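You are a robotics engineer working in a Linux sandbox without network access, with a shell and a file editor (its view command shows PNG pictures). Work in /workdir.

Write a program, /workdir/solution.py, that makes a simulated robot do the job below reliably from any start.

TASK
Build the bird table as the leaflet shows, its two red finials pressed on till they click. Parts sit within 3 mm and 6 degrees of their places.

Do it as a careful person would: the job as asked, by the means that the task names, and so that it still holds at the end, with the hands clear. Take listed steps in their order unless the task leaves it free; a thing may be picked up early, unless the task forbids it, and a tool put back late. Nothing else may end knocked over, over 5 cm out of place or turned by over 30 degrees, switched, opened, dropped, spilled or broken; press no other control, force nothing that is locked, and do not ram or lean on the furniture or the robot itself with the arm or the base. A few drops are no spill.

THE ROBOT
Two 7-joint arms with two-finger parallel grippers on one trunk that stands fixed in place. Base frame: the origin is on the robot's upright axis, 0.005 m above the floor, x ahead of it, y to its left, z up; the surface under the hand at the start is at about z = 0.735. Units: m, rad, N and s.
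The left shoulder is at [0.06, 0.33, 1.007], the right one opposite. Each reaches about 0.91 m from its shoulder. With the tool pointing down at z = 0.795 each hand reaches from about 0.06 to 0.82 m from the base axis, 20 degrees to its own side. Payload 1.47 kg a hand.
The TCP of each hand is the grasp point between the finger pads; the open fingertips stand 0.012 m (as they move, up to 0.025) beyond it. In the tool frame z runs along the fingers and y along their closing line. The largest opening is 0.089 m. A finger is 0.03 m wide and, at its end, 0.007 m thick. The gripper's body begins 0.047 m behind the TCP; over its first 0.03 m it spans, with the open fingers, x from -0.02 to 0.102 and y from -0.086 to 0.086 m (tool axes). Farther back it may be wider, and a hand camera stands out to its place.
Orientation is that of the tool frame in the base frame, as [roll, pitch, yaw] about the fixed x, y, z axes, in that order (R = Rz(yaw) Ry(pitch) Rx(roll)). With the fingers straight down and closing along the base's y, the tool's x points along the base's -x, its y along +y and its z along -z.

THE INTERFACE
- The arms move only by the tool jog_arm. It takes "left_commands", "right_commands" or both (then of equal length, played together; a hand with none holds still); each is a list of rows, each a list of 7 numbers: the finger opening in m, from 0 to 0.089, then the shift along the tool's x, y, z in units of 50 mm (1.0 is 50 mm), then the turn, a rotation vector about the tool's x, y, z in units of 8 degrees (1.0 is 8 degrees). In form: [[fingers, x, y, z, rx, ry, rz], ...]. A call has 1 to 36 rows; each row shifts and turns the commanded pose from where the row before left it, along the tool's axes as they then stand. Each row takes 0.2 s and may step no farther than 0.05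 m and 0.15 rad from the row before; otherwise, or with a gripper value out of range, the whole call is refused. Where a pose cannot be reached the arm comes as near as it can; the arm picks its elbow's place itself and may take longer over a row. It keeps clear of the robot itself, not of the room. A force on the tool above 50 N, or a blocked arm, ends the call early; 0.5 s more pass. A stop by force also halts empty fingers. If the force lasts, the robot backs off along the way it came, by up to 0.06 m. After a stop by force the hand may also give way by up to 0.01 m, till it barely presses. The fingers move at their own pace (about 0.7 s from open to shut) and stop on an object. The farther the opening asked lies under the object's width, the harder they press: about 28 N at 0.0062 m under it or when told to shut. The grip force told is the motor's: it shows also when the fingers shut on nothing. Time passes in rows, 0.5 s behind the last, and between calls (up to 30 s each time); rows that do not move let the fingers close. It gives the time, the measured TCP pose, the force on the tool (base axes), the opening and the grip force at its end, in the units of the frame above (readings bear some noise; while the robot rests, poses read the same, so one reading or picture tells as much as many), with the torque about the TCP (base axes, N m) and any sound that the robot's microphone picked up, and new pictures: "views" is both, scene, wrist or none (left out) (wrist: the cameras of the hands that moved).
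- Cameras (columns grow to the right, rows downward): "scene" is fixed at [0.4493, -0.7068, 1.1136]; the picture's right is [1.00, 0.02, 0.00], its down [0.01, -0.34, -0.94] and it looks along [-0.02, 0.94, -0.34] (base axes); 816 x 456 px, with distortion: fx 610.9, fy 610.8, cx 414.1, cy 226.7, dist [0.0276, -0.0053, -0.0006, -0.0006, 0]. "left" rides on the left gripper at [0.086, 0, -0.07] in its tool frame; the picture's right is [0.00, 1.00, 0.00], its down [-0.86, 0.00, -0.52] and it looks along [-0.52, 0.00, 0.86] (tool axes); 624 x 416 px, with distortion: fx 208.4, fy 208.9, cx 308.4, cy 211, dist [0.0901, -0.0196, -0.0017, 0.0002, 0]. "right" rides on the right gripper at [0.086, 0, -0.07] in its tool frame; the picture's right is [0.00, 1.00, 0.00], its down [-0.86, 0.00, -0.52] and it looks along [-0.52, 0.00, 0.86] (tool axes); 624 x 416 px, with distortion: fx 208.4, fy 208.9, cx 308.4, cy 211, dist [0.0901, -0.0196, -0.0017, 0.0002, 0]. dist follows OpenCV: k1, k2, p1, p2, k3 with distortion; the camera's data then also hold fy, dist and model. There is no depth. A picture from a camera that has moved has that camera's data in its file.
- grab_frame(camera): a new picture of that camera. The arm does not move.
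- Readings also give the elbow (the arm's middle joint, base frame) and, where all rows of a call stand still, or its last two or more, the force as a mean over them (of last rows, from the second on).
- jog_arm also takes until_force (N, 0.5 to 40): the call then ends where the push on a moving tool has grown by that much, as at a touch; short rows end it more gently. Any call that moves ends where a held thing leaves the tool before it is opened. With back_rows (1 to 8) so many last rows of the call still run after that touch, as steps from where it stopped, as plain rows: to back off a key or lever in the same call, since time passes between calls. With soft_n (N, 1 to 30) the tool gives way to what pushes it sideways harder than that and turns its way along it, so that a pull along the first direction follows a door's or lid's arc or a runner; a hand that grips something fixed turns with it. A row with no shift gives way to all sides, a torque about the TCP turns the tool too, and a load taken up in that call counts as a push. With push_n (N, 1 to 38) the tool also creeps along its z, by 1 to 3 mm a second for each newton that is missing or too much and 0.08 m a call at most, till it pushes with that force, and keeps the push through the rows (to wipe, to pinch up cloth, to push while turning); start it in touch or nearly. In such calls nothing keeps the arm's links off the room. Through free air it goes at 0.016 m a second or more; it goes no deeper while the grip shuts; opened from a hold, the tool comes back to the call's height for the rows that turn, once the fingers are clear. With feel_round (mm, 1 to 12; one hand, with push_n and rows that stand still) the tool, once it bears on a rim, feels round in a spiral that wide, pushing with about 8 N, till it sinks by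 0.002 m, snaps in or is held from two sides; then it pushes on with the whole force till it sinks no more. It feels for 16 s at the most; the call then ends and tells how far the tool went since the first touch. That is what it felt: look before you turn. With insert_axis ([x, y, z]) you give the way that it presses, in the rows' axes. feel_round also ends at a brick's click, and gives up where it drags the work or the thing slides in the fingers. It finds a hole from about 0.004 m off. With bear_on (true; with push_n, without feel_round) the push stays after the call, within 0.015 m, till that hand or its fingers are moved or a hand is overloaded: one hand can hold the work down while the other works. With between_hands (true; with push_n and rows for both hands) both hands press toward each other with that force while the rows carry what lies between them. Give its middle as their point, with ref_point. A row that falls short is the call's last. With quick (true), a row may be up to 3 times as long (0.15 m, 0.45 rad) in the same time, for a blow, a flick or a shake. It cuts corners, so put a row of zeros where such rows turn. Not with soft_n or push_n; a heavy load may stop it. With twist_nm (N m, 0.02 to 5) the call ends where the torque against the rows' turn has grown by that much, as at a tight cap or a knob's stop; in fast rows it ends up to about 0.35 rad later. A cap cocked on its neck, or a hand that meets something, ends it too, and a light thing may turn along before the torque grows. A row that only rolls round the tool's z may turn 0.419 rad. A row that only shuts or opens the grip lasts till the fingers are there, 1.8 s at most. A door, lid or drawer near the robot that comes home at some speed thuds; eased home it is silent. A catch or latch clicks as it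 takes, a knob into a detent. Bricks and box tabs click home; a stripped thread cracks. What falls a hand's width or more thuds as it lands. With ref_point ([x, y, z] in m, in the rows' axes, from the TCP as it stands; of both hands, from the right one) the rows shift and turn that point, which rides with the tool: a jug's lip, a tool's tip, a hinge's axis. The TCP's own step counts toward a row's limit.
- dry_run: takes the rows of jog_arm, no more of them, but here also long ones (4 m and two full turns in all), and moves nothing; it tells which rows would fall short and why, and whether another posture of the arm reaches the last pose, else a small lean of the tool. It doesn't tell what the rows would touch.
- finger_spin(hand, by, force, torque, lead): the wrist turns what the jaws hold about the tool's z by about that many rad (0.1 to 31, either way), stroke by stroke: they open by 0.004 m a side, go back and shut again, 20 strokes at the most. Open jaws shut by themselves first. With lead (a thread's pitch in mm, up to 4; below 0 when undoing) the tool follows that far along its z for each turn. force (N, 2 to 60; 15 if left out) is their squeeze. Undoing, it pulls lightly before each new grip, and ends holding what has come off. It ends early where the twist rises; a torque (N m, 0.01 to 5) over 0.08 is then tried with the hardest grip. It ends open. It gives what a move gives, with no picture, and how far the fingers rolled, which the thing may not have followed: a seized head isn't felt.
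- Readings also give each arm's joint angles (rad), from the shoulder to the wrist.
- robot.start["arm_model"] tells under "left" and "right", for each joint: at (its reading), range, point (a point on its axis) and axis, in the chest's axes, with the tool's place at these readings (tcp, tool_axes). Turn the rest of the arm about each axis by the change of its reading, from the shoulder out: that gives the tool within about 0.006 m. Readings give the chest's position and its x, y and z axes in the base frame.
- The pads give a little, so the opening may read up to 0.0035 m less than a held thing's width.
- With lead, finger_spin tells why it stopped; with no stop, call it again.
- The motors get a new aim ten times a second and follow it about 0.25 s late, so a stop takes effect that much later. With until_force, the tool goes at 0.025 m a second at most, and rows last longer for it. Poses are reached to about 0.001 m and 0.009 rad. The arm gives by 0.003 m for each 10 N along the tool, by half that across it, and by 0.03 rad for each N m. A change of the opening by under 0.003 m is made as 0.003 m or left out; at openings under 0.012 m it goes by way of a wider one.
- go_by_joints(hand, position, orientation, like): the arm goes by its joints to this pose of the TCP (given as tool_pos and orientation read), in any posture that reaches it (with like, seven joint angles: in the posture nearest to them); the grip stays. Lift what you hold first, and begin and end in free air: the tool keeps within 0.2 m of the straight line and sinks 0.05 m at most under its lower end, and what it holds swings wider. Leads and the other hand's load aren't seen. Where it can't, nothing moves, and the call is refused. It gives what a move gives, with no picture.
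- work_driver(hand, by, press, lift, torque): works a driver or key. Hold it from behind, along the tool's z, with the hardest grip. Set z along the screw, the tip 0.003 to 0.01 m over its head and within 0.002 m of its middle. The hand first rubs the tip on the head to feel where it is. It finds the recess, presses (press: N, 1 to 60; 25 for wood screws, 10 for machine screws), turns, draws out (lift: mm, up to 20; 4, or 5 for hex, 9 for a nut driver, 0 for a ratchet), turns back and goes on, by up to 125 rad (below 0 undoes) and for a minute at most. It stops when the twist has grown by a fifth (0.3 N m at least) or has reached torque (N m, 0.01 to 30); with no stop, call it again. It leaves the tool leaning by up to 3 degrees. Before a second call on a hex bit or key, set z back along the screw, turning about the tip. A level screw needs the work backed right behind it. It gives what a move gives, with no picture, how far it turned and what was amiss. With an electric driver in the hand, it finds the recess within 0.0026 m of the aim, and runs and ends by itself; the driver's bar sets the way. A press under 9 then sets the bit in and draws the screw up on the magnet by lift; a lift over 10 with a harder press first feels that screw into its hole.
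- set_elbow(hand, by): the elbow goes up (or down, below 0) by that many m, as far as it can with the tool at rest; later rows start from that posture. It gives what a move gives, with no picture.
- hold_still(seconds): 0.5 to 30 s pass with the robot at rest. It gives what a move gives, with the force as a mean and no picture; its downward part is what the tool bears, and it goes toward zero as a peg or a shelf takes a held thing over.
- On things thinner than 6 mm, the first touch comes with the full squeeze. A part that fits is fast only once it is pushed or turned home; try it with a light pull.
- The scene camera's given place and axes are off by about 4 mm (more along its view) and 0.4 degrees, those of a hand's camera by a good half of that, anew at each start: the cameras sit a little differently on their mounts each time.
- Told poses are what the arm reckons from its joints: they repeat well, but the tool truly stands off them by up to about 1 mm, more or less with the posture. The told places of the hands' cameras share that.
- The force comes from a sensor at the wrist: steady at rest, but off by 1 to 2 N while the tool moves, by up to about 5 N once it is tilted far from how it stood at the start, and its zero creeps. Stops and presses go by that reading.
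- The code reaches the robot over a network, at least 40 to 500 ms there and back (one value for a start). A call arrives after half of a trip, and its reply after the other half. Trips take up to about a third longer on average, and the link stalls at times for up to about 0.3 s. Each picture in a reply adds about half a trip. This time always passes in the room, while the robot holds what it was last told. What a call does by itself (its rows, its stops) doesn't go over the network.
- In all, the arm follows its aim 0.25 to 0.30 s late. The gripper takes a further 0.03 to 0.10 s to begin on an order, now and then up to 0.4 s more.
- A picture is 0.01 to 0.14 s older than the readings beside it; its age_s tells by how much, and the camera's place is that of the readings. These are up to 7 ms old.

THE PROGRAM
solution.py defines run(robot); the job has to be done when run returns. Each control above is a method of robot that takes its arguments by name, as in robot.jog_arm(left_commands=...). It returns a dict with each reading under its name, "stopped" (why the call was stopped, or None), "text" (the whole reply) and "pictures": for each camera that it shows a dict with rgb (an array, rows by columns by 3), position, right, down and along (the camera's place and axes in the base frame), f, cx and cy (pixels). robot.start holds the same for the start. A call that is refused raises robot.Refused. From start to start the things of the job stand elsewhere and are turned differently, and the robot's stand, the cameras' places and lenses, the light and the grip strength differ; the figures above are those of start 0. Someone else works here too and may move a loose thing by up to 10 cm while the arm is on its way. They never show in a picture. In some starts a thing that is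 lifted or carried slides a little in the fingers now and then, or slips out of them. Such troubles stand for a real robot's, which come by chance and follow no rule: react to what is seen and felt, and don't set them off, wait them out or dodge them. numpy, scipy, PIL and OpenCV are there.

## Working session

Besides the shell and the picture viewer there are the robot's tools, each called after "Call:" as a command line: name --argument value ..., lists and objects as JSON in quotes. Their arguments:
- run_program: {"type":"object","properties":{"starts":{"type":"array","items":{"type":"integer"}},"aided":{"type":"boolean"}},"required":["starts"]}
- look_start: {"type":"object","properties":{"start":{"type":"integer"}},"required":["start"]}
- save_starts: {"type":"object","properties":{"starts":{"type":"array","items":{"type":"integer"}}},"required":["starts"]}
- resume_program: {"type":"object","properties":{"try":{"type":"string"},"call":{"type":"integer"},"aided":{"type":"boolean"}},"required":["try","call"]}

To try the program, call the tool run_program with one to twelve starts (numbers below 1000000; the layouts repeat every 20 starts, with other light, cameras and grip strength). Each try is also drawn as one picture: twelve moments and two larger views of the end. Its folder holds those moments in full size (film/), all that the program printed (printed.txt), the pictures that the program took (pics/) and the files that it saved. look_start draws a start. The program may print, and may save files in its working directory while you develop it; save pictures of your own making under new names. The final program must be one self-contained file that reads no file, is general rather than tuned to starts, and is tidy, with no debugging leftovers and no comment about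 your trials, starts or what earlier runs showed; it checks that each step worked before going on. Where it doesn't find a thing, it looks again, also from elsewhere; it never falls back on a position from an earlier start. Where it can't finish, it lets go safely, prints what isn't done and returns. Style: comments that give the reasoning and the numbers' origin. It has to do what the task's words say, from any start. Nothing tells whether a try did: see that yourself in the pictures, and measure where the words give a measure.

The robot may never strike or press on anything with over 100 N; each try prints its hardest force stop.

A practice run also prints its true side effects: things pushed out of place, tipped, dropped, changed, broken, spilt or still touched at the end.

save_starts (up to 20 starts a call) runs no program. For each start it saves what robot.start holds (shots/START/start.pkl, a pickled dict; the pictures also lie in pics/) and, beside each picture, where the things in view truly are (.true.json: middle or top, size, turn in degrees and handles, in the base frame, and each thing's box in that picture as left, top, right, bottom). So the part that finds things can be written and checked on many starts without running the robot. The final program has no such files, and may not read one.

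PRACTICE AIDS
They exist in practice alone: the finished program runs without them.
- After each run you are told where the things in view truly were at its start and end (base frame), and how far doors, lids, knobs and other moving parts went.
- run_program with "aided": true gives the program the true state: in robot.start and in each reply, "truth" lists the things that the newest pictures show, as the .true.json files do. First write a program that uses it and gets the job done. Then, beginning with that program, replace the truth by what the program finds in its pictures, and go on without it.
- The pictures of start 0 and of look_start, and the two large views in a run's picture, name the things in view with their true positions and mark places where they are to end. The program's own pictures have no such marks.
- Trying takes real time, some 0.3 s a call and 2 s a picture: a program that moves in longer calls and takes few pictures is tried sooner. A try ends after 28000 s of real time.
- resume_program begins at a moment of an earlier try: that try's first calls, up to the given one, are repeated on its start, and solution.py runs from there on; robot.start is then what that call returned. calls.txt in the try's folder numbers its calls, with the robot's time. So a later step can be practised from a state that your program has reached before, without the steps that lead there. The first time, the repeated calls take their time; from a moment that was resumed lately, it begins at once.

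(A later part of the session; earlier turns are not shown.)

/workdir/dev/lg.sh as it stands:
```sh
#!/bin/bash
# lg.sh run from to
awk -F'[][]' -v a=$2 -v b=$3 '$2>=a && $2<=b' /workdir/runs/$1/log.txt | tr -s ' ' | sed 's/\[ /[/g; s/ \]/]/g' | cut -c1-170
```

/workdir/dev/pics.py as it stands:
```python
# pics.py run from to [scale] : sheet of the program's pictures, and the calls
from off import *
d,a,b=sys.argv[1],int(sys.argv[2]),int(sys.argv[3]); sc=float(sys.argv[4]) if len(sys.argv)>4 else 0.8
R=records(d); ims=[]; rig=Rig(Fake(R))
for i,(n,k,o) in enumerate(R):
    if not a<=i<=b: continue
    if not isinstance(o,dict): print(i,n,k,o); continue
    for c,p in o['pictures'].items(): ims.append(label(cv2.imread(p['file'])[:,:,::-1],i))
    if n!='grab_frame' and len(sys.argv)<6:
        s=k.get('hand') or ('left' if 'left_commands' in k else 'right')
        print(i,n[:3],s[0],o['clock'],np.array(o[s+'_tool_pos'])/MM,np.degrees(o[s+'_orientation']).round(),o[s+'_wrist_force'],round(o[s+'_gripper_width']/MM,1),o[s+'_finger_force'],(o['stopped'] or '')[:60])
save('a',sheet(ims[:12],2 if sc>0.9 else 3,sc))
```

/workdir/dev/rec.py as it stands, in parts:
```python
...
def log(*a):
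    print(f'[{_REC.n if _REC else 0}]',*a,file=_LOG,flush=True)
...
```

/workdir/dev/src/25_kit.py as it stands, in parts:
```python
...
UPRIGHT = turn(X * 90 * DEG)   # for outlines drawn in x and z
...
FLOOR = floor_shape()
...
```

Call:
run_program --starts '[62,64,67,70,72,73,74,76]'

```text
start 62: the program ran to its end; ended at 299 s after 141 calls; force stops 0; side effects: none; picture: runs/017_start62/film.png
truly, at the start (base frame, m): bird table floor middle [0.54, 0.213, 0.741], turned -84.0 degrees; long rim slat middle [0.366, 0.003, 0.758], turned -89.0 degrees; short rim slat middle [0.367, -0.134, 0.758], turned -89.0 degrees; long rim slat middle [0.409, 0.004, 0.758], turned -89.0 degrees; short rim slat middle [0.41, -0.133, 0.758], turned -89.0 degrees; blue seed dish middle [0.479, -0.173, 0.756], turned -89.0 degrees; apple peg middle [0.551, -0.187, 0.779], turned -89.0 degrees; turned post middle [0.41, 0.376, 0.809], turned -91.0 degrees; turned post middle [0.48, 0.375, 0.809], turned -91.0 degrees; turned post middle [0.55, 0.375, 0.809], turned -91.0 degrees; turned post middle [0.62, 0.374, 0.809], turned -91.0 degrees; wall plate beam middle [0.553, -0.027, 0.751], turned -89.0 degrees; bird table gable middle [0.454, -0.006, 0.765], turned 1.0 degrees; green roof panel middle [0.42, 0.536, 0.753], turned -91.0 degrees; wall plate beam middle [0.603, -0.026, 0.751], turned -89.0 degrees; bird table gable middle [0.504, -0.005, 0.765], turned 1.0 degrees
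truly, at the end (base frame, m): bird table floor middle [0.54, 0.213, 0.741], turned -84.0 degrees; long rim slat middle [0.366, 0.003, 0.758], turned -89.0 degrees; short rim slat middle [0.367, -0.134, 0.758], turned -89.0 degrees; long rim slat middle [0.392, 0.002, 0.751], turned -88.0 degrees; short rim slat middle [0.406, -0.133, 0.758], turned -89.0 degrees; blue seed dish middle [0.479, -0.173, 0.756], turned -89.0 degrees; apple peg middle [0.551, -0.187, 0.779], turned -89.0 degrees; turned post middle [0.41, 0.376, 0.809], turned -91.0 degrees; turned post middle [0.48, 0.375, 0.809], turned -91.0 degrees; turned post middle [0.55, 0.375, 0.809], turned -91.0 degrees; turned post middle [0.62, 0.374, 0.809], turned -91.0 degrees; wall plate beam middle [0.553, -0.027, 0.751], turned -89.0 degrees; bird table gable middle [0.623, -0.091, 0.765], turned -4.0 degrees; green roof panel middle [0.42, 0.536, 0.753], turned -91.0 degrees; wall plate beam middle [0.418, 0.115, 0.748], turned -75.0 degrees; bird table gable middle [0.505, -0.005, 0.765], turned -1.0 degrees

start 64: the program ran to its end; ended at 691 s after 263 calls; force stops 0; side effects: none; picture: runs/017_start64/film.png
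truly, at the start (base frame, m): bird table floor middle [0.639, 0.059, 0.754], turned 143.0 degrees; long rim slat middle [0.424, -0.128, 0.771], turned -104.0 degrees; short rim slat middle [0.391, -0.261, 0.771], turned -104.0 degrees; long rim slat middle [0.466, -0.138, 0.771], turned -104.0 degrees; short rim slat middle [0.483, -0.26, 0.771], turned -38.0 degrees; blue seed dish middle [0.49, -0.326, 0.769], turned -104.0 degrees; apple peg middle [0.556, -0.358, 0.792], turned -104.0 degrees; turned post middle [0.557, 0.275, 0.822], turned -102.0 degrees; turned post middle [0.626, 0.261, 0.822], turned -102.0 degrees; turned post middle [0.694, 0.247, 0.822], turned -102.0 degrees; turned post middle [0.763, 0.234, 0.822], turned -102.0 degrees; wall plate beam middle [0.598, -0.203, 0.764], turned -104.0 degrees; bird table gable middle [0.509, -0.128, 0.777], turned 160.0 degrees; green roof panel middle [0.597, 0.431, 0.766], turned -102.0 degrees; wall plate beam middle [0.647, -0.215, 0.764], turned -104.0 degrees; bird table gable middle [0.556, -0.17, 0.777], turned -14.0 degrees
truly, at the end (base frame, m): bird table floor middle [0.639, 0.059, 0.754], turned 143.0 degrees; long rim slat middle [0.424, -0.128, 0.771], turned -104.0 degrees; short rim slat middle [0.391, -0.261, 0.771], turned -104.0 degrees; long rim slat middle [0.466, -0.138, 0.771], turned -104.0 degrees; short rim slat middle [0.483, -0.26, 0.771], turned -38.0 degrees; blue seed dish middle [0.49, -0.326, 0.769], turned -104.0 degrees; apple peg middle [0.556, -0.358, 0.792], turned -104.0 degrees; turned post middle [0.557, 0.275, 0.822], turned -102.0 degrees; turned post middle [0.626, 0.261, 0.822], turned -102.0 degrees; turned post middle [0.694, 0.247, 0.822], turned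 -102.0 degrees; turned post middle [0.763, 0.234, 0.822], turned -102.0 degrees; wall plate beam middle [0.598, -0.203, 0.764], turned -104.0 degrees; bird table gable middle [0.509, -0.128, 0.777], turned 160.0 degrees; green roof panel middle [0.597, 0.431, 0.766], turned -102.0 degrees; wall plate beam middle [0.647, -0.215, 0.764], turned -104.0 degrees; bird table gable middle [0.556, -0.17, 0.777], turned -14.0 degrees

start 67: the program ran to its end; ended at 545 s after 224 calls; force stops 0; side effects: none; picture: runs/017_start67/film.png
truly, at the start (base frame, m): bird table floor middle [0.537, 0.089, 0.749], turned -165.0 degrees; long rim slat middle [0.382, -0.192, 0.766], turned -82.0 degrees; short rim slat middle [0.402, -0.328, 0.766], turned -82.0 degrees; long rim slat middle [0.425, -0.186, 0.766], turned -82.0 degrees; short rim slat middle [0.468, -0.329, 0.766], turned 98.0 degrees; blue seed dish middle [0.53, -0.373, 0.765], turned -55.0 degrees; apple peg middle [0.591, -0.356, 0.788], turned -82.0 degrees; turned post middle [0.384, 0.215, 0.817], turned -72.0 degrees; turned post middle [0.45, 0.237, 0.817], turned -72.0 degrees; turned post middle [0.517, 0.259, 0.817], turned -72.0 degrees; turned post middle [0.583, 0.281, 0.817], turned -72.0 degrees; wall plate beam middle [0.572, -0.197, 0.759], turned -82.0 degrees; bird table gable middle [0.471, -0.189, 0.773], turned 8.0 degrees; green roof panel middle [0.338, 0.402, 0.761], turned -68.0 degrees; wall plate beam middle [0.621, -0.19, 0.759], turned -82.0 degrees; bird table gable middle [0.52, -0.182, 0.773], turned 8.0 degrees
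truly, at the end (base frame, m): bird table floor middle [0.537, 0.089, 0.749], turned -165.0 degrees; long rim slat middle [0.382, -0.193, 0.766], turned -81.0 degrees; short rim slat middle [0.402, -0.328, 0.766], turned -82.0 degrees; long rim slat middle [0.425, -0.186, 0.766], turned -82.0 degrees; short rim slat middle [0.468, -0.329, 0.766], turned 98.0 degrees; blue seed dish middle [0.53, -0.373, 0.765], turned -55.0 degrees; apple peg middle [0.591, -0.356, 0.788], turned -82.0 degrees; turned post middle [0.384, 0.215, 0.817], turned -72.0 degrees; turned post middle [0.45, 0.237, 0.817], turned -72.0 degrees; wall plate beam middle [0.572, -0.197, 0.759], turned -82.0 degrees; bird table gable middle [0.471, -0.189, 0.773], turned 8.0 degrees; green roof panel middle [0.338, 0.402, 0.761], turned -68.0 degrees; wall plate beam middle [0.621, -0.19, 0.759], turned -82.0 degrees; bird table gable middle [0.52, -0.182, 0.773], turned 8.0 degrees; green roof panel middle [0.457, 0.408, 0.761], turned -72.0 degrees; ridge beam middle [0.67, -0.187, 0.778], turned -82.0 degrees

start 70: the program ran to its end; ended at 560 s after 227 calls; force stops 0; side effects: none; picture: runs/017_start70/film.png
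truly, at the start (base frame, m): bird table floor middle [0.657, 0.235, 0.74], turned -172.0 degrees; long rim slat middle [0.449, -0.03, 0.757], turned -83.0 degrees; short rim slat middle [0.465, -0.166, 0.757], turned -83.0 degrees; long rim slat middle [0.491, -0.025, 0.757], turned -83.0 degrees; short rim slat middle [0.508, -0.161, 0.757], turned -83.0 degrees; blue seed dish middle [0.591, -0.213, 0.756], turned -62.0 degrees; apple peg middle [0.653, -0.199, 0.779], turned -83.0 degrees; turned post middle [0.447, 0.36, 0.808], turned -84.0 degrees; turned post middle [0.517, 0.368, 0.808], turned -84.0 degrees; turned post middle [0.587, 0.375, 0.808], turned -84.0 degrees; turned post middle [0.656, 0.382, 0.808], turned -84.0 degrees; wall plate beam middle [0.638, -0.04, 0.75], turned -83.0 degrees; bird table gable middle [0.537, -0.03, 0.764], turned 7.0 degrees; green roof panel middle [0.439, 0.52, 0.752], turned -84.0 degrees; wall plate beam middle [0.688, -0.034, 0.75], turned -83.0 degrees; bird table gable middle [0.587, -0.024, 0.764], turned 7.0 degrees
truly, at the end (base frame, m): bird table floor middle [0.657, 0.235, 0.74], turned -172.0 degrees; long rim slat middle [0.449, -0.03, 0.757], turned -83.0 degrees; short rim slat middle [0.465, -0.166, 0.757], turned -83.0 degrees; long rim slat middle [0.491, -0.025, 0.757], turned -83.0 degrees; short rim slat middle [0.508, -0.161, 0.757], turned -83.0 degrees; blue seed dish middle [0.591, -0.213, 0.756], turned -62.0 degrees; apple peg middle [0.653, -0.199, 0.779], turned -83.0 degrees; turned post middle [0.447, 0.36, 0.808], turned -84.0 degrees; turned post middle [0.517, 0.368, 0.808], turned -84.0 degrees; turned post middle [0.587, 0.375, 0.808], turned -84.0 degrees; turned post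 middle [0.656, 0.382, 0.808], turned -84.0 degrees; wall plate beam middle [0.638, -0.04, 0.75], turned -83.0 degrees; bird table gable middle [0.537, -0.03, 0.764], turned 7.0 degrees; green roof panel middle [0.439, 0.52, 0.752], turned -84.0 degrees; wall plate beam middle [0.688, -0.034, 0.75], turned -83.0 degrees; bird table gable middle [0.587, -0.024, 0.764], turned 7.0 degrees

start 72: the program ran to its end; ended at 833 s after 406 calls; force stops 0; side effects: none; picture: runs/017_start72/film.png
truly, at the start (base frame, m): bird table floor middle [0.573, 0.258, 0.752], turned 79.0 degrees; long rim slat middle [0.356, 0.009, 0.769], turned -82.0 degrees; short rim slat middle [0.376, -0.127, 0.769], turned -82.0 degrees; long rim slat middle [0.399, 0.015, 0.769], turned -82.0 degrees; short rim slat middle [0.438, -0.088, 0.769], turned -174.0 degrees; blue seed dish middle [0.501, -0.168, 0.767], turned -14.0 degrees; apple peg middle [0.565, -0.155, 0.79], turned -82.0 degrees; turned post middle [0.325, 0.384, 0.82], turned -82.0 degrees; turned post middle [0.394, 0.394, 0.82], turned -82.0 degrees; turned post middle [0.463, 0.404, 0.82], turned -82.0 degrees; turned post middle [0.533, 0.414, 0.82], turned -82.0 degrees; wall plate beam middle [0.546, 0.004, 0.762], turned -82.0 degrees; bird table gable middle [0.445, 0.011, 0.776], turned 8.0 degrees; green roof panel middle [0.31, 0.543, 0.764], turned -82.0 degrees; wall plate beam middle [0.596, 0.011, 0.762], turned -82.0 degrees; bird table gable middle [0.494, 0.019, 0.776], turned 8.0 degrees
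truly, at the end (base frame, m): bird table floor middle [0.573, 0.257, 0.752], turned 79.0 degrees; long rim slat middle [0.636, 0.245, 0.768], turned 78.0 degrees; short rim slat middle [0.556, 0.17, 0.768], turned 169.0 degrees; long rim slat middle [0.51, 0.27, 0.768], turned -101.0 degrees; short rim slat middle [0.591, 0.345, 0.768], turned -11.0 degrees; blue seed dish middle [0.568, 0.227, 0.768], turned -173.0 degrees; apple peg middle [0.581, 0.295, 0.783], turned -86.0 degrees; turned post middle [0.643, 0.325, 0.812], turned 10.0 degrees; turned post middle [0.504, 0.19, 0.812], turned 63.0 degrees; turned post middle [0.535, 0.347, 0.812], turned -168.0 degrees; turned post middle [0.612, 0.168, 0.812], turned -76.0 degrees; wall plate beam middle [0.546, 0.004, 0.762], turned -82.0 degrees; bird table gable middle [0.445, 0.011, 0.776], turned 8.0 degrees; green roof panel middle [0.31, 0.543, 0.764], turned -82.0 degrees; wall plate beam middle [0.596, 0.011, 0.762], turned -82.0 degrees; bird table gable middle [0.494, 0.019, 0.776], turned 8.0 degrees

start 73: the program ran to its end; ended at 1892 s after 868 calls; force stops 0; side effects: none; picture: runs/017_start73/film.png
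truly, at the start (base frame, m): bird table floor middle [0.576, 0.302, 0.739], turned 8.0 degrees; long rim slat middle [0.369, 0.04, 0.756], turned -79.0 degrees; short rim slat middle [0.413, -0.099, 0.756], turned 107.0 degrees; long rim slat middle [0.411, 0.049, 0.756], turned -79.0 degrees; short rim slat middle [0.437, -0.086, 0.756], turned -79.0 degrees; blue seed dish middle [0.519, -0.097, 0.754], turned -48.0 degrees; apple peg middle [0.585, -0.113, 0.778], turned -79.0 degrees; turned post middle [0.34, 0.434, 0.807], turned -76.0 degrees; turned post middle [0.408, 0.452, 0.807], turned -76.0 degrees; turned post middle [0.476, 0.469, 0.807], turned -76.0 degrees; turned post middle [0.544, 0.486, 0.807], turned -76.0 degrees; wall plate beam middle [0.558, 0.045, 0.749], turned -79.0 degrees; bird table gable middle [0.457, 0.047, 0.763], turned 11.0 degrees; green roof panel middle [0.299, 0.596, 0.751], turned 101.0 degrees; wall plate beam middle [0.607, 0.054, 0.749], turned -79.0 degrees; bird table gable middle [0.506, 0.057, 0.763], turned 11.0 degrees
truly, at the end (base frame, m): bird table floor middle [0.489, 0.361, 0.739], turned 20.0 degrees; long rim slat middle [0.467, 0.421, 0.755], turned -160.0 degrees; short rim slat middle [0.349, 0.427, 0.75], turned -76.0 degrees; long rim slat middle [0.597, 0.409, 0.734], turned -70.0 degrees; short rim slat middle [0.645, 0.429, 0.734], turned -110.0 degrees; blue seed dish middle [0.417, 0.525, 0.762], turned 75.0 degrees; apple peg middle [0.524, 0.375, 0.771], turned 122.0 degrees; turned post middle [0.395, 0.385, 0.799], turned -106.0 degrees; turned post middle [0.545, 0.441, 0.799], turned -128.0 degrees; turned post middle [0.433, 0.28, 0.8], turned -98.0 degrees; turned post middle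 [0.58, 0.354, 0.811], turned -121.0 degrees; wall plate beam middle [0.505, 0.311, 0.852], turned -155.0 degrees; bird table gable middle [0.421, 0.689, 0.803], turned 33.0 degrees; green roof panel middle [0.276, 0.766, 0.746], turned 55.0 degrees; wall plate beam middle [0.47, 0.413, 0.846], turned 20.0 degrees; bird table gable middle [0.287, 0.601, 0.793], turned -147.0 degrees
Looking again: the long slat slipped out of the fingers.
Looking again: the wall plate slipped out of the fingers.
Looking again: a finial has been moved.
Looking again: the fingers missed the finial.
Looking again: the fingers missed the finial.
Looking again: the fingers missed the finial.
Looking again: the fingers missed the finial.
Looking again: the fingers missed the finial.
Looking again: a finial has been moved.
Looking again: the fingers missed the finial.
Looking again: the fingers missed the finial.
Looking again: the fingers missed the finial.
Looking again: the fingers missed the finial.
Looking again: the fingers missed the finial.
Looking again: the fingers missed the finial.
Looking again: a finial has been moved.
Looking again: the fingers missed the finial.
Stopped, as the finial could not be brought into its place. Not done: 1 x finial

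start 74: the program ran to its end; ended at 1230 s after 594 calls; force stops 0; side effects: none; picture: runs/017_start74/film.png
truly, at the start (base frame, m): bird table floor middle [0.592, -0.011, 0.75], turned 31.0 degrees; long rim slat middle [0.378, -0.211, 0.767], turned -95.0 degrees; short rim slat middle [0.366, -0.347, 0.767], turned -95.0 degrees; long rim slat middle [0.421, -0.214, 0.767], turned -95.0 degrees; short rim slat middle [0.409, -0.351, 0.767], turned -95.0 degrees; blue seed dish middle [0.474, -0.415, 0.765], turned 38.0 degrees; apple peg middle [0.544, -0.418, 0.788], turned -95.0 degrees; turned post middle [0.438, 0.194, 0.818], turned -92.0 degrees; turned post middle [0.508, 0.191, 0.818], turned -92.0 degrees; turned post middle [0.578, 0.188, 0.818], turned -92.0 degrees; turned post middle [0.648, 0.185, 0.818], turned -92.0 degrees; wall plate beam middle [0.562, -0.259, 0.76], turned -95.0 degrees; bird table gable middle [0.465, -0.228, 0.773], turned -5.0 degrees; green roof panel middle [0.453, 0.354, 0.762], turned -92.0 degrees; wall plate beam middle [0.612, -0.263, 0.76], turned -95.0 degrees; bird table gable middle [0.515, -0.233, 0.773], turned -5.0 degrees
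truly, at the end (base frame, m): bird table floor middle [0.592, -0.011, 0.75], turned 31.0 degrees; long rim slat middle [0.559, 0.043, 0.766], turned -149.0 degrees; short rim slat middle [0.668, 0.035, 0.766], turned -59.0 degrees; long rim slat middle [0.625, -0.066, 0.766], turned 32.0 degrees; short rim slat middle [0.516, -0.057, 0.766], turned 122.0 degrees; blue seed dish middle [0.566, -0.027, 0.766], turned 8.0 degrees; apple peg middle [0.625, 0.009, 0.781], turned 10.0 degrees; turned post middle [0.689, -0.017, 0.81], turned -126.0 degrees; turned post middle [0.553, -0.1, 0.81], turned -136.0 degrees; turned post middle [0.632, 0.077, 0.81], turned -142.0 degrees; turned post middle [0.495, -0.006, 0.81], turned -121.0 degrees; wall plate beam middle [0.621, -0.058, 0.856], turned 31.0 degrees; bird table gable middle [0.525, -0.053, 0.886], turned -149.0 degrees; green roof panel middle [0.621, -0.058, 0.894], turned 31.0 degrees; wall plate beam middle [0.564, 0.036, 0.856], turned 31.0 degrees; bird table gable middle [0.661, 0.03, 0.886], turned 31.0 degrees
Looking again: no way was found to bring a finial to its place.
Looking again: no way was found to bring a finial to its place.
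Looking again: no way was found to bring a finial to its place.
Looking again: no way was found to bring a finial to its place.
Looking again: no way was found to bring a finial to its place.
Looking again: no way was found to bring a finial to its place.
Looking again: no way was found to bring a finial to its place.
Looking again: no way was found to bring a finial to its place.
Looking again: no way was found to bring a finial to its place.
Looking again: no way was found to bring a finial to its place.
Stopped, as the finial could not be brought into its place. Not done: 1 x finial

start 76: the program ran to its end; ended at 1326 s after 618 calls; force stops 0; side effects: none; picture: runs/017_start76/film.png
truly, at the start (base frame, m): bird table floor middle [0.514, 0.201, 0.741], turned 37.0 degrees; long rim slat middle [0.337, -0.035, 0.758], turned -93.0 degrees; short rim slat middle [0.331, -0.172, 0.758], turned -93.0 degrees; long rim slat middle [0.38, -0.037, 0.758], turned -93.0 degrees; short rim slat middle [0.374, -0.174, 0.758], turned -93.0 degrees; blue seed dish middle [0.44, -0.217, 0.757], turned -93.0 degrees; apple peg middle [0.511, -0.235, 0.78], turned -93.0 degrees; turned post middle [0.384, 0.396, 0.809], turned -89.0 degrees; turned post middle [0.454, 0.397, 0.809], turned -89.0 degrees; turned post middle [0.524, 0.398, 0.809], turned -89.0 degrees; turned post middle [0.594, 0.4, 0.809], turned -89.0 degrees; wall plate beam middle [0.523, -0.075, 0.751], turned -93.0 degrees; bird table gable middle [0.425, -0.049, 0.765], turned -3.0 degrees; green roof panel middle [0.389, 0.556, 0.753], turned -89.0 degrees; wall plate beam middle [0.573, -0.078, 0.751], turned -93.0 degrees; bird table gable middle [0.475, -0.051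, 0.765], turned -3.0 degrees
truly, at the end (base frame, m): bird table floor middle [0.515, 0.199, 0.741], turned 38.0 degrees; long rim slat middle [0.476, 0.249, 0.757], turned -142.0 degrees; short rim slat middle [0.445, 0.145, 0.757], turned -52.0 degrees; long rim slat middle [0.554, 0.148, 0.757], turned 38.0 degrees; short rim slat middle [0.585, 0.253, 0.757], turned -52.0 degrees; blue seed dish middle [0.492, 0.181, 0.758], turned 33.0 degrees; apple peg middle [0.545, 0.223, 0.773], turned -163.0 degrees; turned post middle [0.418, 0.194, 0.801], turned 42.0 degrees; turned post middle [0.486, 0.107, 0.801], turned -138.0 degrees; turned post middle [0.545, 0.292, 0.801], turned -122.0 degrees; turned post middle [0.612, 0.205, 0.801], turned 155.0 degrees; bird table gable middle [0.452, 0.15, 0.878], turned 38.0 degrees; green roof panel middle [0.549, 0.156, 0.886], turned 38.0 degrees; wall plate beam middle [0.482, 0.243, 0.848], turned -142.0 degrees; bird table gable middle [0.578, 0.248, 0.878], turned 38.0 degrees; green roof panel middle [0.482, 0.243, 0.886], turned -142.0 degrees
Looking again: the wall plate slipped out of the fingers.
Looking again: the ridge cap slipped out of the fingers.
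The bird table is built, and both finials have clicked.
```

View /workdir/runs/017_start76/film.png

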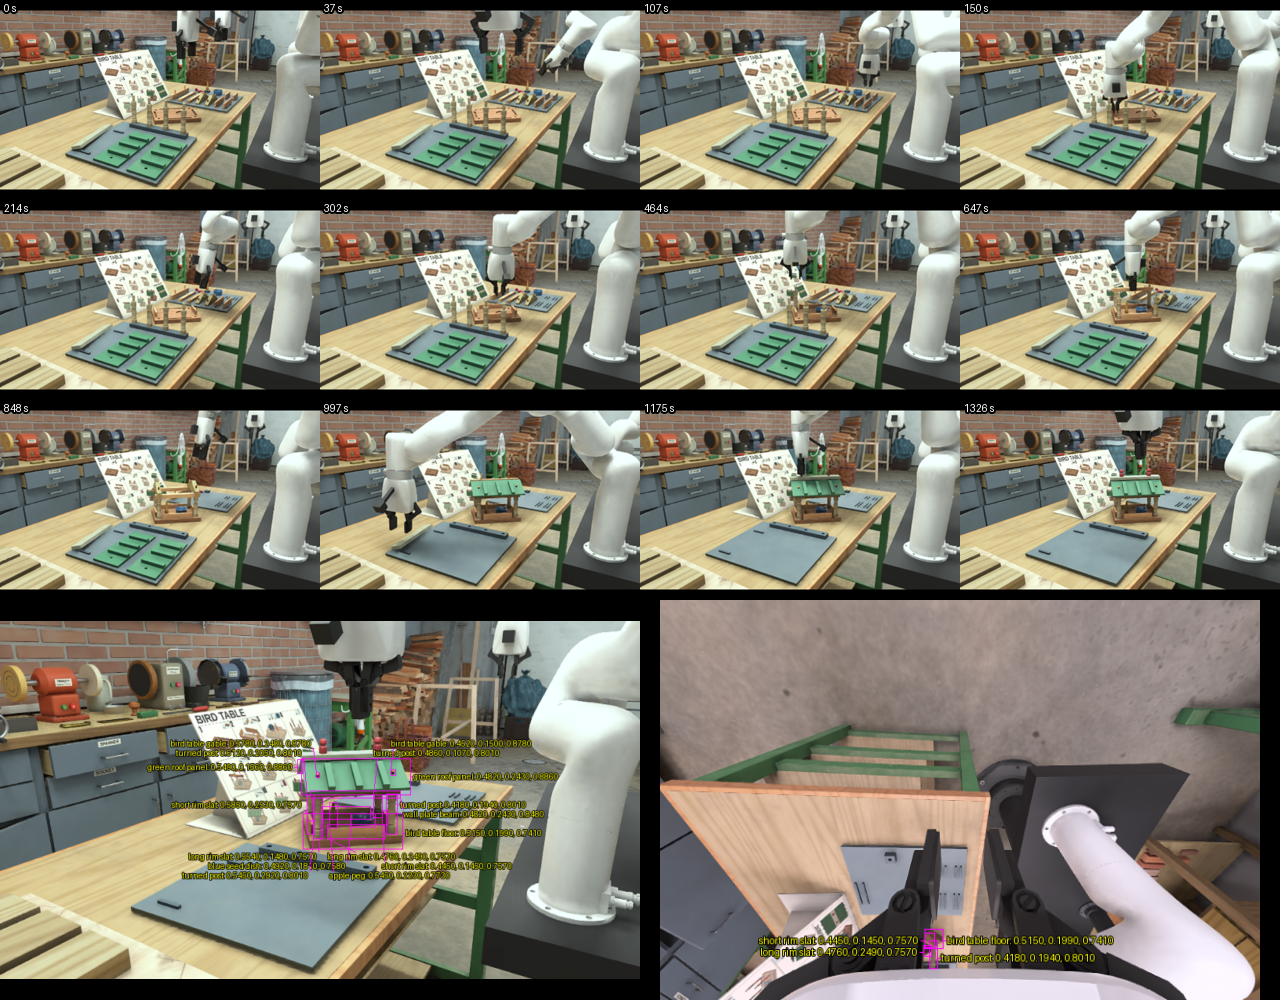

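```bash
cd /workdir; cat > dev/ev.sh <<'EOF'
#!/bin/bash
# ev.sh run : only the notable events
grep -E "PLAN|SLID|SETBACK|TAPS|REFUSED|STOPPED|HEARD|Error|touched|wall [0-9]|DROPPED|UPRIGHT|GAVE|FLOOR" /workdir/runs/$1/log.txt | tr -s ' ' | sed "s/\[ /[/g; s/ \]/]/g; s/\.0\([],]\)/\1/g; s/[',]//g" | cut -c1-${2:-130}
EOF
for r in 70 67 64 62; do echo "== $r"; dev/ev.sh 017_start$r 170; done; tail -12 runs/017_start62/log.txt
```

```text
== 70
[30] PLAN finial [699.65 -164.33 752.97] [-116.93 81.59 7.86] l[48 45] [-22. 0. 32.] 6.6 RELAY
[58] UPRIGHT finial [448.84 90.06 749.29] [0. -0. 4.82]
[58] PLAN finial [765.57 -201.66 753.23] [-110.88 82.01 -141.53] r[12 11] [23. 0. 11.] 11.9 RELAY
[85] PLAN finial [450.73 147.89 741.68] [-179.4 -86.75 -173.51] l[48 44] [22. 0. 32.] 6.6 RELAY
[112] UPRIGHT finial [479.6 119.6 749.21] [-0. -0. 50.59]
[124] DROPPED finial
[135] PLAN finial [547.49 80.31 742.34] [180. -0. -9.61] l[0 90] [-10. 0. -12.] r[89 0] [9. 0. 43.] 34.7
[175] UPRIGHT finial [450. 90. 748.26] [0. 0. 120.]
[189] DROPPED finial
[198] PLAN finial [510.5 227.64 741.7] [-109.82 82.07 -170.45] l[47 44] [22. 0. 32.] 6.5 RELAY
[226] UPRIGHT finial [480.54 118.42 748.76] [-0. -0. 50.33]
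[227] wall 1108 in calls 665 cpu 215
== 67
[30] UPRIGHT finial [642.54 -349.11 768.55] [-0.01 -0. 2.03]
[30] PLAN finial [725.75 -341.53 750.46] [-117.84 81.61 -22.98] r[3 3] [-8. -22. 16.] 12.9 RELAY
[57] PLAN finial [392.37 -0.77 749.91] [-94.25 44.93 -55.24] l[48 45] [-22. 0. 32.] 6.5 RELAY
[86] UPRIGHT finial [361.08 -0.91 757.69] [0. -0. 4.43]
[99] DROPPED finial
[108] PLAN finial [316.54 -81.25 749.33] [-119.05 81.46 144.13] l[49 44] [24. 0. 31.] 6.7 RELAY
[135] UPRIGHT finial [390.53 30.7 755.93] [0. -0. -137.45]
[147] DROPPED finial
[156] PLAN finial [398.31 60.98 748.7] [-121.52 81.23 -7.58] l[4 3] [-22. 0. 19.] 11.9 RELAY
[159] SETBACK a finial has been moved
[168] PLAN finial [383.06 152.6 748.15] [-119.05 81.46 -23.29] l[4 3] [-21. 0. -2.] 11.8 RELAY
[195] PLAN finial [391.46 -30.12 750.11] [179.92 87.5 -142.61] l[47 45] [-22. 0. 32.] 6.5 RELAY
[223] UPRIGHT finial [360.94 -0.6 755.9] [-0. 0. -2.89]
[224] wall 1063 in calls 608 cpu 244
== 64
[30] PLAN finial [594.85 -338.17 764.45] [-110.76 81.96 -47.29] r[47 45] [-24. 0. 31.] 6.6 RELAY
[58] UPRIGHT finial [479.79 -3.63 760.82] [0. -0. -0.05]
[58] PLAN finial [733.01 -362.33 753.51] [-112.1 81.72 20.63] r[3 46] [21. 0. -2.] l[46 0] [-0. 0. 45.] -15.4
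[98] UPRIGHT finial [480. 60. 760.05] [0. 0. 15.]
[111] DROPPED finial
[122] PLAN finial [479.36 131.51 753.16] [-112.29 81.89 -161.13] l[3 46] [20. 0. -2.] r[46 0] [7. 0. 45.] -15.3
[125] SETBACK a finial has been moved
[134] PLAN finial [464.13 61.22 753.07] [-105.54 82.29 172.34] l[2 3] [-22. 0. 16.] 12.8 RELAY
[160] PLAN finial [480.14 -0.3 752.52] [-179.71 87.56 -141.11] r[2 46] [20. 0. -2.] l[46 0] [-0. 0. 45.] -15.3
[199] UPRIGHT finial [480. 0. 760.05] [0. 0. 0.]
[213] DROPPED finial
[223] PLAN finial [529.09 191.41 752.59] [-107.64 82.17 -82.47] l[2 46] [20. 0. -2.] r[46 0] [7. 0. 45.] -15.2
[262] UPRIGHT finial [480. 60. 760.05] [0. 0. 0.]
[263] wall 1323 in calls 812 cpu 281
== 62
[43] DROPPED wall plate
[52] UPRIGHT wall plate [427.52 113.73 748.22] [-1.55 5.08 96.64]
[65] DROPPED gable
[74] UPRIGHT gable [623.56 -90.61 764.21] [0. -0.08 86.12]
[89] DROPPED ridge beam
[98] UPRIGHT short slat [401.44 -133.51 756.22] [-1.01 1.19 90.81]
[112] DROPPED ridge cap
[121] UPRIGHT ridge cap [412.05 242.07 748.46] [0.87 6.08 93.3]
[132] GAVE UP the left arm fell short
[141] wall 649 in calls 364 cpu 105
[106]   gripped -0.0 [-0.17  0.27 -0.21 -0.03 -0.26 -0.09] [ 0.  -0.6  0.4]
[112] DROPPED ridge cap
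[121]   floor [ 0.25 -0.89  0.06 -0.04 -0.04 -0.1 ] 0.83 4.0
[121] found 1 0.74 ridge cap [412.05 242.07 748.46] [ 0.87  6.08 93.3 ]
[121] UPRIGHT ridge cap [412.05 242.07 748.46] [ 0.87  6.08 93.3 ]
[124]   confirm 0.81 [ 0.42 -0.42 -0.04] rival 0.81 0
[127]   confirm 0.79 [-0.13  0.07  0.19] rival 0.81 0
[128]   gripped 0.3 [-0.05 -0.65  0.22 -0.15  0.11  0.01] [ 0.5 -0.3  0.1]
[132] GAVE UP the left arm fell short
[136]   in hand 0.66 [-0.02  0.31  0.02  0.01 -0.3   0.05] loose 0.77 [-0.28  0.26  0.67 -0.2  -0.26 -0.03] 
[138]   put down [0.24 0.2  0.12]
[141] wall 649 in calls 364 cpu 105
```

```bash
cd /workdir; for r in 73; do echo "== $r"; dev/ev.sh 017_start$r 110 | head -90; done
```

```text
== 73
[30] PLAN short slat True 1.6 (left [0 0] [25 0 37])
[48] TAPS short slat 1 0.6
[54] PLAN short slat True 0.5 (left [0 0] [-0 0 37])
[76] TAPS short slat 2 0.6
[82] PLAN long slat True 0.5 (left [0 0] [-0 0 37])
[99] TAPS long slat 1 0.1
[105] PLAN long slat True 0.5 (left [1 0] [-0 0 37])
[114] STOPPED stopped in row 3 (left hand): the held thing left the tool; the commanded pose is now the measur
[114] SETBACK the long slat slipped out of the fingers
[123] PLAN long slat True 0.9 (left [0 0] [-0 0 37])
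[145] TAPS long slat 2 -0.2
[151] PLAN apple peg True 1.4 (left [0 0] [-0 0 31])
[168] TAPS apple peg 1 -0.5
[174] PLAN seed dish True 0.4 (left [0 0] [-0 0 34])
[190] TAPS seed dish 1 0.3
[196] PLAN post True 0.4 (left [0 0] [-0 0 93])
[217] TAPS post 2 0.5
[223] PLAN post True 0.4 (left [0 0] [-0 0 93])
[244] TAPS post 2 -0.1
[250] PLAN post True 0.4 (left [0 0] [-0 0 93])
[268] TAPS post 1 0.3
[274] PLAN post True 0.8 (left [0 0] [-0 0 93])
[290] TAPS post 1 0.0
[296] PLAN wall plate True 1.3 (left [1 0] [-0 0 30])
[306] STOPPED stopped in row 1 (left hand): the held thing left the tool; the commanded pose is now the measur
[306] SETBACK the wall plate slipped out of the fingers
[316] PLAN wall plate True 1.4 (left [0 0] [-0 0 30])
[332] TAPS wall plate 1 0.2
[338] PLAN wall plate True 1.0 (left [0 0] [-0 0 30])
[354] TAPS wall plate 1 -0.2
[360] PLAN gable True 0.4 (left [0 0] [-0 0 35])
[377] TAPS gable 1 0.3
[383] PLAN gable True 0.4 (left [0 0] [-0 0 35])
[399] TAPS gable 1 -0.0
[405] PLAN ridge beam True 0.6 (left [1 0] [-0 0 39])
[431] TAPS ridge beam 3 -2.2
[437] PLAN roof panel True 2.4 (left [0 27] [-0 0 37])
[453] TAPS roof panel 1 -0.1
[459] PLAN roof panel True 2.4 (left [0 27] [-0 0 37])
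[475] TAPS roof panel 1 -0.1
[481] PLAN ridge cap True 2.6 (left [0 0] [-40 0 27])
[497] TAPS ridge cap 1 -0.4
[503] PLAN finial False 6.7 (right [48 44] [24 0 31])
[512] SETBACK a finial has been moved
[522] PLAN finial False 6.6 (right [48 45] [-22 0 32])
[532] SETBACK the fingers missed the finial
[542] PLAN finial False 6.7 (right [49 45] [-22 0 32])
[551] SETBACK the fingers missed the finial
[561] PLAN finial False 6.7 (right [48 44] [22 0 32])
[571] SETBACK the fingers missed the finial
[581] PLAN finial False 6.7 (right [49 45] [-22 0 32])
[590] SETBACK the fingers missed the finial
[599] PLAN finial True 9.6 (right [4 46] [20 0 -2]) (left [46 0] [-0 0 45])
[625] TAPS finial 1 2.1
[637] HEARD snap
[638] PLAN finial False 6.6 (right [49 45] [-22 0 32])
[648] SETBACK the fingers missed the finial
[657] PLAN finial False 6.6 (right [48 44] [24 0 31])
[664] SETBACK a finial has been moved
[673] PLAN finial False 6.7 (right [49 45] [-22 0 32])
[682] SETBACK the fingers missed the finial
[691] PLAN finial False 6.7 (right [50 45] [-24 0 31])
[700] SETBACK the fingers missed the finial
[709] PLAN finial False 6.6 (left [49 45] [-22 0 32])
[720] SETBACK the fingers missed the finial
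[741] FLOOR SEARCH floor [488.31 361.01 739.39] [0.1 -0.28 20.41]
[741] PLAN finial False 6.7 (right [48 44] [24 0 31])
[752] SETBACK the fingers missed the finial
[772] FLOOR SEARCH floor [488.49 360.75 738.96] [-0.63 -0.24 20.37]
[772] PLAN finial False 6.7 (left [49 45] [-22 0 32])
[783] SETBACK the fingers missed the finial
[804] FLOOR SEARCH floor [488.55 360.58 738.92] [-0.59 -0.15 20.37]
[804] PLAN finial False 6.9 (left [49 45] [-22 0 32])
[815] SETBACK the fingers missed the finial
[824] PLAN finial False 6.9 (left [48 45] [-22 0 32])
[827] SETBACK a finial has been moved
[848] FLOOR SEARCH floor [488.59 360.41 739.1] [-0.7 -0.17 20.37]
[848] PLAN finial False 6.9 (right [50 45] [-22 0 32])
[858] SETBACK the fingers missed the finial
[868] wall 3117 in calls 2428 cpu 495
```

View /workdir/runs/017_start73/film.png

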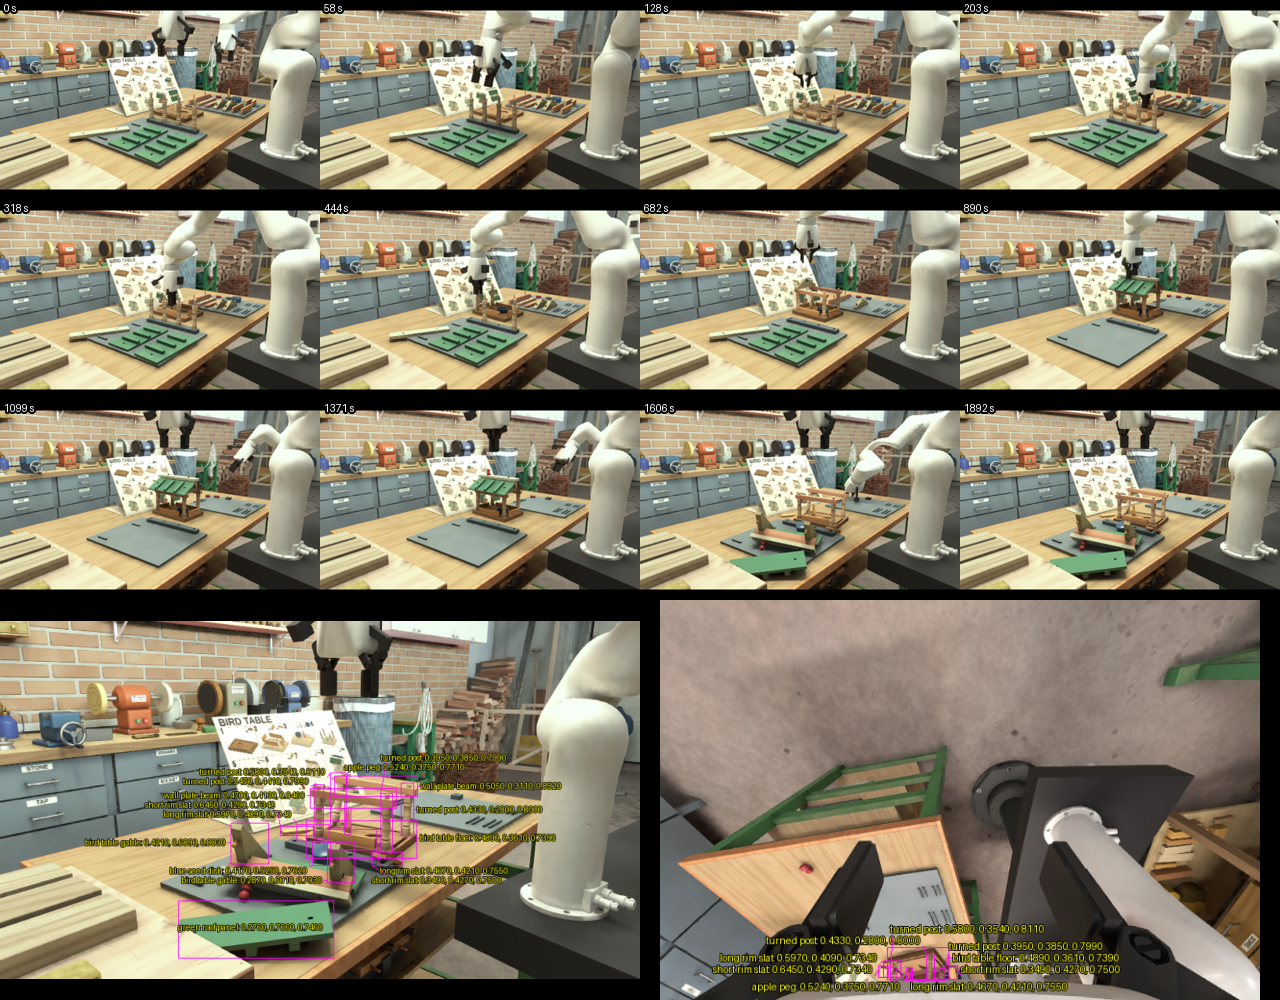

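```bash
cd /workdir/dev; ./lg.sh 017_start73 503 560; ./lg.sh 017_start73 700 741 | cut -c1-120; python pics.py 017_start73 709 730 0.75
```

```text
[503] floor [0.01 -0.39 -0.23 0.03 -0.02 0.03] 0.51 5.8
[503] built [[0.6, 0.0, 0.0, 0.0, 0.0, 0.0, 0.0, 0.0, 0.0, 0.0, 0.0, 0.0, 0.0, 0.6, 0.5, 0.2, 0.6, 0.5], [0.1, 0.0, 0.0, 0.0, 0.0, 0.0, 0.0, 0.0, 0.0, 0.0, 0.0, 0.0, 0.0,
[503] SITS ridge cap [0.85 0.24 0.37 0.4 0.85 0.85 0.85] 1.8 1.3 [-0.06 0.47 -0.84]
[503] PLAN finial False 6.7 ('right', [48, 44], [24.0, 0.0, 31.0])
[508] confirm 0.44 [-2.66 0.51 -0.03] rival 0.8 3
[511] confirm 0.74 [0.66 0.29 2.51] rival 0.75 41
[512] SETBACK a finial has been moved
[522] floor [-0.8 -0.55 0.04 -0.01 -0.02 -0.52] 0.63 2.2
[522] SITS finial [0. 0. 0. 0. 0. 0. 0.] 0.0 0.0 [0. -0. -0.]
[522] SITS finial [0. 0. 0. 0. 0. 0. 0.] 0.0 0.0 [0. 0. 0.]
[522] found 1 0.77 finial [640.61 -97.93 752.43] [-117.09 81.61 110.76]
[522] PLAN finial False 6.6 ('right', [48, 45], [-22.0, 0.0, 32.0])
[526] confirm 0.85 [1.05 0.81 -0.] rival 0.85 1
[529] confirm 0.78 [-0.05 -0.43 0.64] rival 0.73 0
[530] gripped -8.1 [0.04 0.39 -0.55 0.08 -0. -0.25] [-0.3 0.8 0.3]
[532] SETBACK the fingers missed the finial
[542] floor [-0.91 -0.65 0.13 -0.04 0.02 0.93] 0.59 2.9
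[542] review 0.2 4.0 finial [641.62 -97.55 753.07] [180. 86.19 48.11]
[542] SITS finial [0. 0. 0. 0. 0. 0. 0.] 0.0 0.0 [0. 0. 0.]
[542] SITS finial [0. 0. 0. 0. 0. 0. 0.] 0.0 0.0 [0. 0. 0.]
[542] found 1 0.8 finial [648.65 -90.89 751.86] [-118.49 81.43 113.96]
[542] PLAN finial False 6.7 ('right', [49, 45], [-22.0, 0.0, 32.0])
[545] confirm 0.83 [0.89 -0.3 -0.] rival 0.85 1
[548] confirm 0.79 [0.38 -0.23 0.48] rival 0.78 1
[549] gripped -8.8 [0.47 0.29 -0.91 0.07 0.11 -0.09] [-0.3 0.4 0.6]
[551] SETBACK the fingers missed the finial
[700] SETBACK the fingers missed the finial
[709] floor [0.19 -0.52 0.21 0. -0.02 -0.08] 0.57 5.2
[709] review 0.19 4.0 finial [680.98 -64.98 752.05] [-180. 84.71 -36.87]
[709] SITS finial [0.39 0.14 0.31 0.12 0.36 0.37 0.41] 0.2 0.9 [-0.44 0.22 0.72]
[709] SITS finial [0. 0. 0. 0. 0. 0. 0.] 0.0 0.0 [0. 0. 0.]
[709] found 1 0.69 finial [687.48 -70.04 752.48] [-121.86 81.15 44.56]
[709] PLAN finial False 6.6 ('left', [49, 45], [-22.0, 0.0, 32.0])
[714] confirm 0.72 [1.18 1.56 -0.02] rival 0.74 4
[717] confirm 0.68 [0.28 -0.04 -0.82] rival 0.57 1
[718] gripped -8.8 [-0.48 -0.07 0.36 -0.08 -0.13 0.15] [0.6 0.8 -1.1]
[720] SETBACK the fingers missed the finial
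[729] floor [-0.89 3.94 0.04 -0. 0. 0.41] 0.09 6.7
[741] FLOOR SEARCH floor [488.31 361.01 739.39] [0.1 -0.28 20.41]
[741] floor [-0.76 1.46 -0.02 -0. 0.01 -0.12] 0.06 12.5
[741] review 0.14 4.0 finial [688.95 -68.52 751.64] [-180. 85.34 -14.21]
[741] SITS finial [0. 0. 0. 0. 0. 0. 0.] 0.0 0.0 [0. 0. 0.]
[741] SITS finial [0. 0. 0. 0. 0. 0. 0.] 0.0 0.0 [-0. -0. 0.]
[741] found 1 0.66 finial [695.31 -75.37 751.97] [-117.13 81.59 30.81]
[741] PLAN finial False 6.7 ('right', [48, 44], [24.0, 0.0, 31.0])
710 jog l 1516.3 [ 330.3  549.8 1070.2] [180.   0.  90.] [0.9, 0.7, -0.3] 27.0 0.1 
711 go_ r 1520.0 [ 329.8 -549.9 1069.8] [180.   0. -90.] [-0.6, 0.2, 0.1] 88.9 0.1 
712 go_ l 1524.0 [629.9 -56.4 859. ] [180. -50. -14.] [0.6, 0.6, -0.9] 27.0 0.0 
713 jog l 1525.3 [630.  -56.  808.5] [180. -50. -14.] [0.4, 0.5, -0.7] 27.0 0.0 
715 jog l 1526.7 [638.5 -56.8 802.5] [180. -50. -14.] [0.6, 0.5, -1.0] 27.0 0.1 
716 jog l 1529.9 [671.8 -64.5 773.3] [180. -50. -14.] [0.5, 0.9, -1.0] 27.0 0.1 
718 jog l 1531.5 [672.  -64.3 772.8] [180. -50. -14.] [0.6, 0.8, -1.1] 8.0 0.0 
719 jog l 1532.9 [672.  -64.4 773. ] [180. -50. -14.] [0.4, 0.9, -0.8] 27.0 0.0 
720 jog l 1534.2 [629.7 -55.9 808.5] [180. -50. -14.] [0.5, 0.6, -1.0] 27.0 0.0 
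721 go_ l 1537.4 [ 329.7  549.9 1070.2] [-180.   -0.   90.] [0.9, 0.5, -0.6] 27.0 0.0 
722 go_ r 1539.8 [550.3 -71.9 922.8] [180. -35.   3.] [-1.5, 0.9, -0.6] 88.9 0.0 
724 go_ r 1542.5 [ 674.  -120.1  953.5] [180.  15. -87.] [-0.6, 0.2, -0.3] 88.9 0.1 
726 go_ r 1548.6 [616.5 -68.3 954.1] [-180.   15. -177.] [-0.7, 0.4, 0.2] 88.9 0.0 
728 go_ r 1550.8 [ 677.4 -186.1  923. ] [-180.  -35.   93.] [-0.7, 0.2, 0.4] 88.9 0.1 
730 go_ r 1555.6 [ 329.5 -549.5 1069.5] [-180.    0.  -90.] [-0.7, 0.1, -0.1] 88.9 0.0 
```

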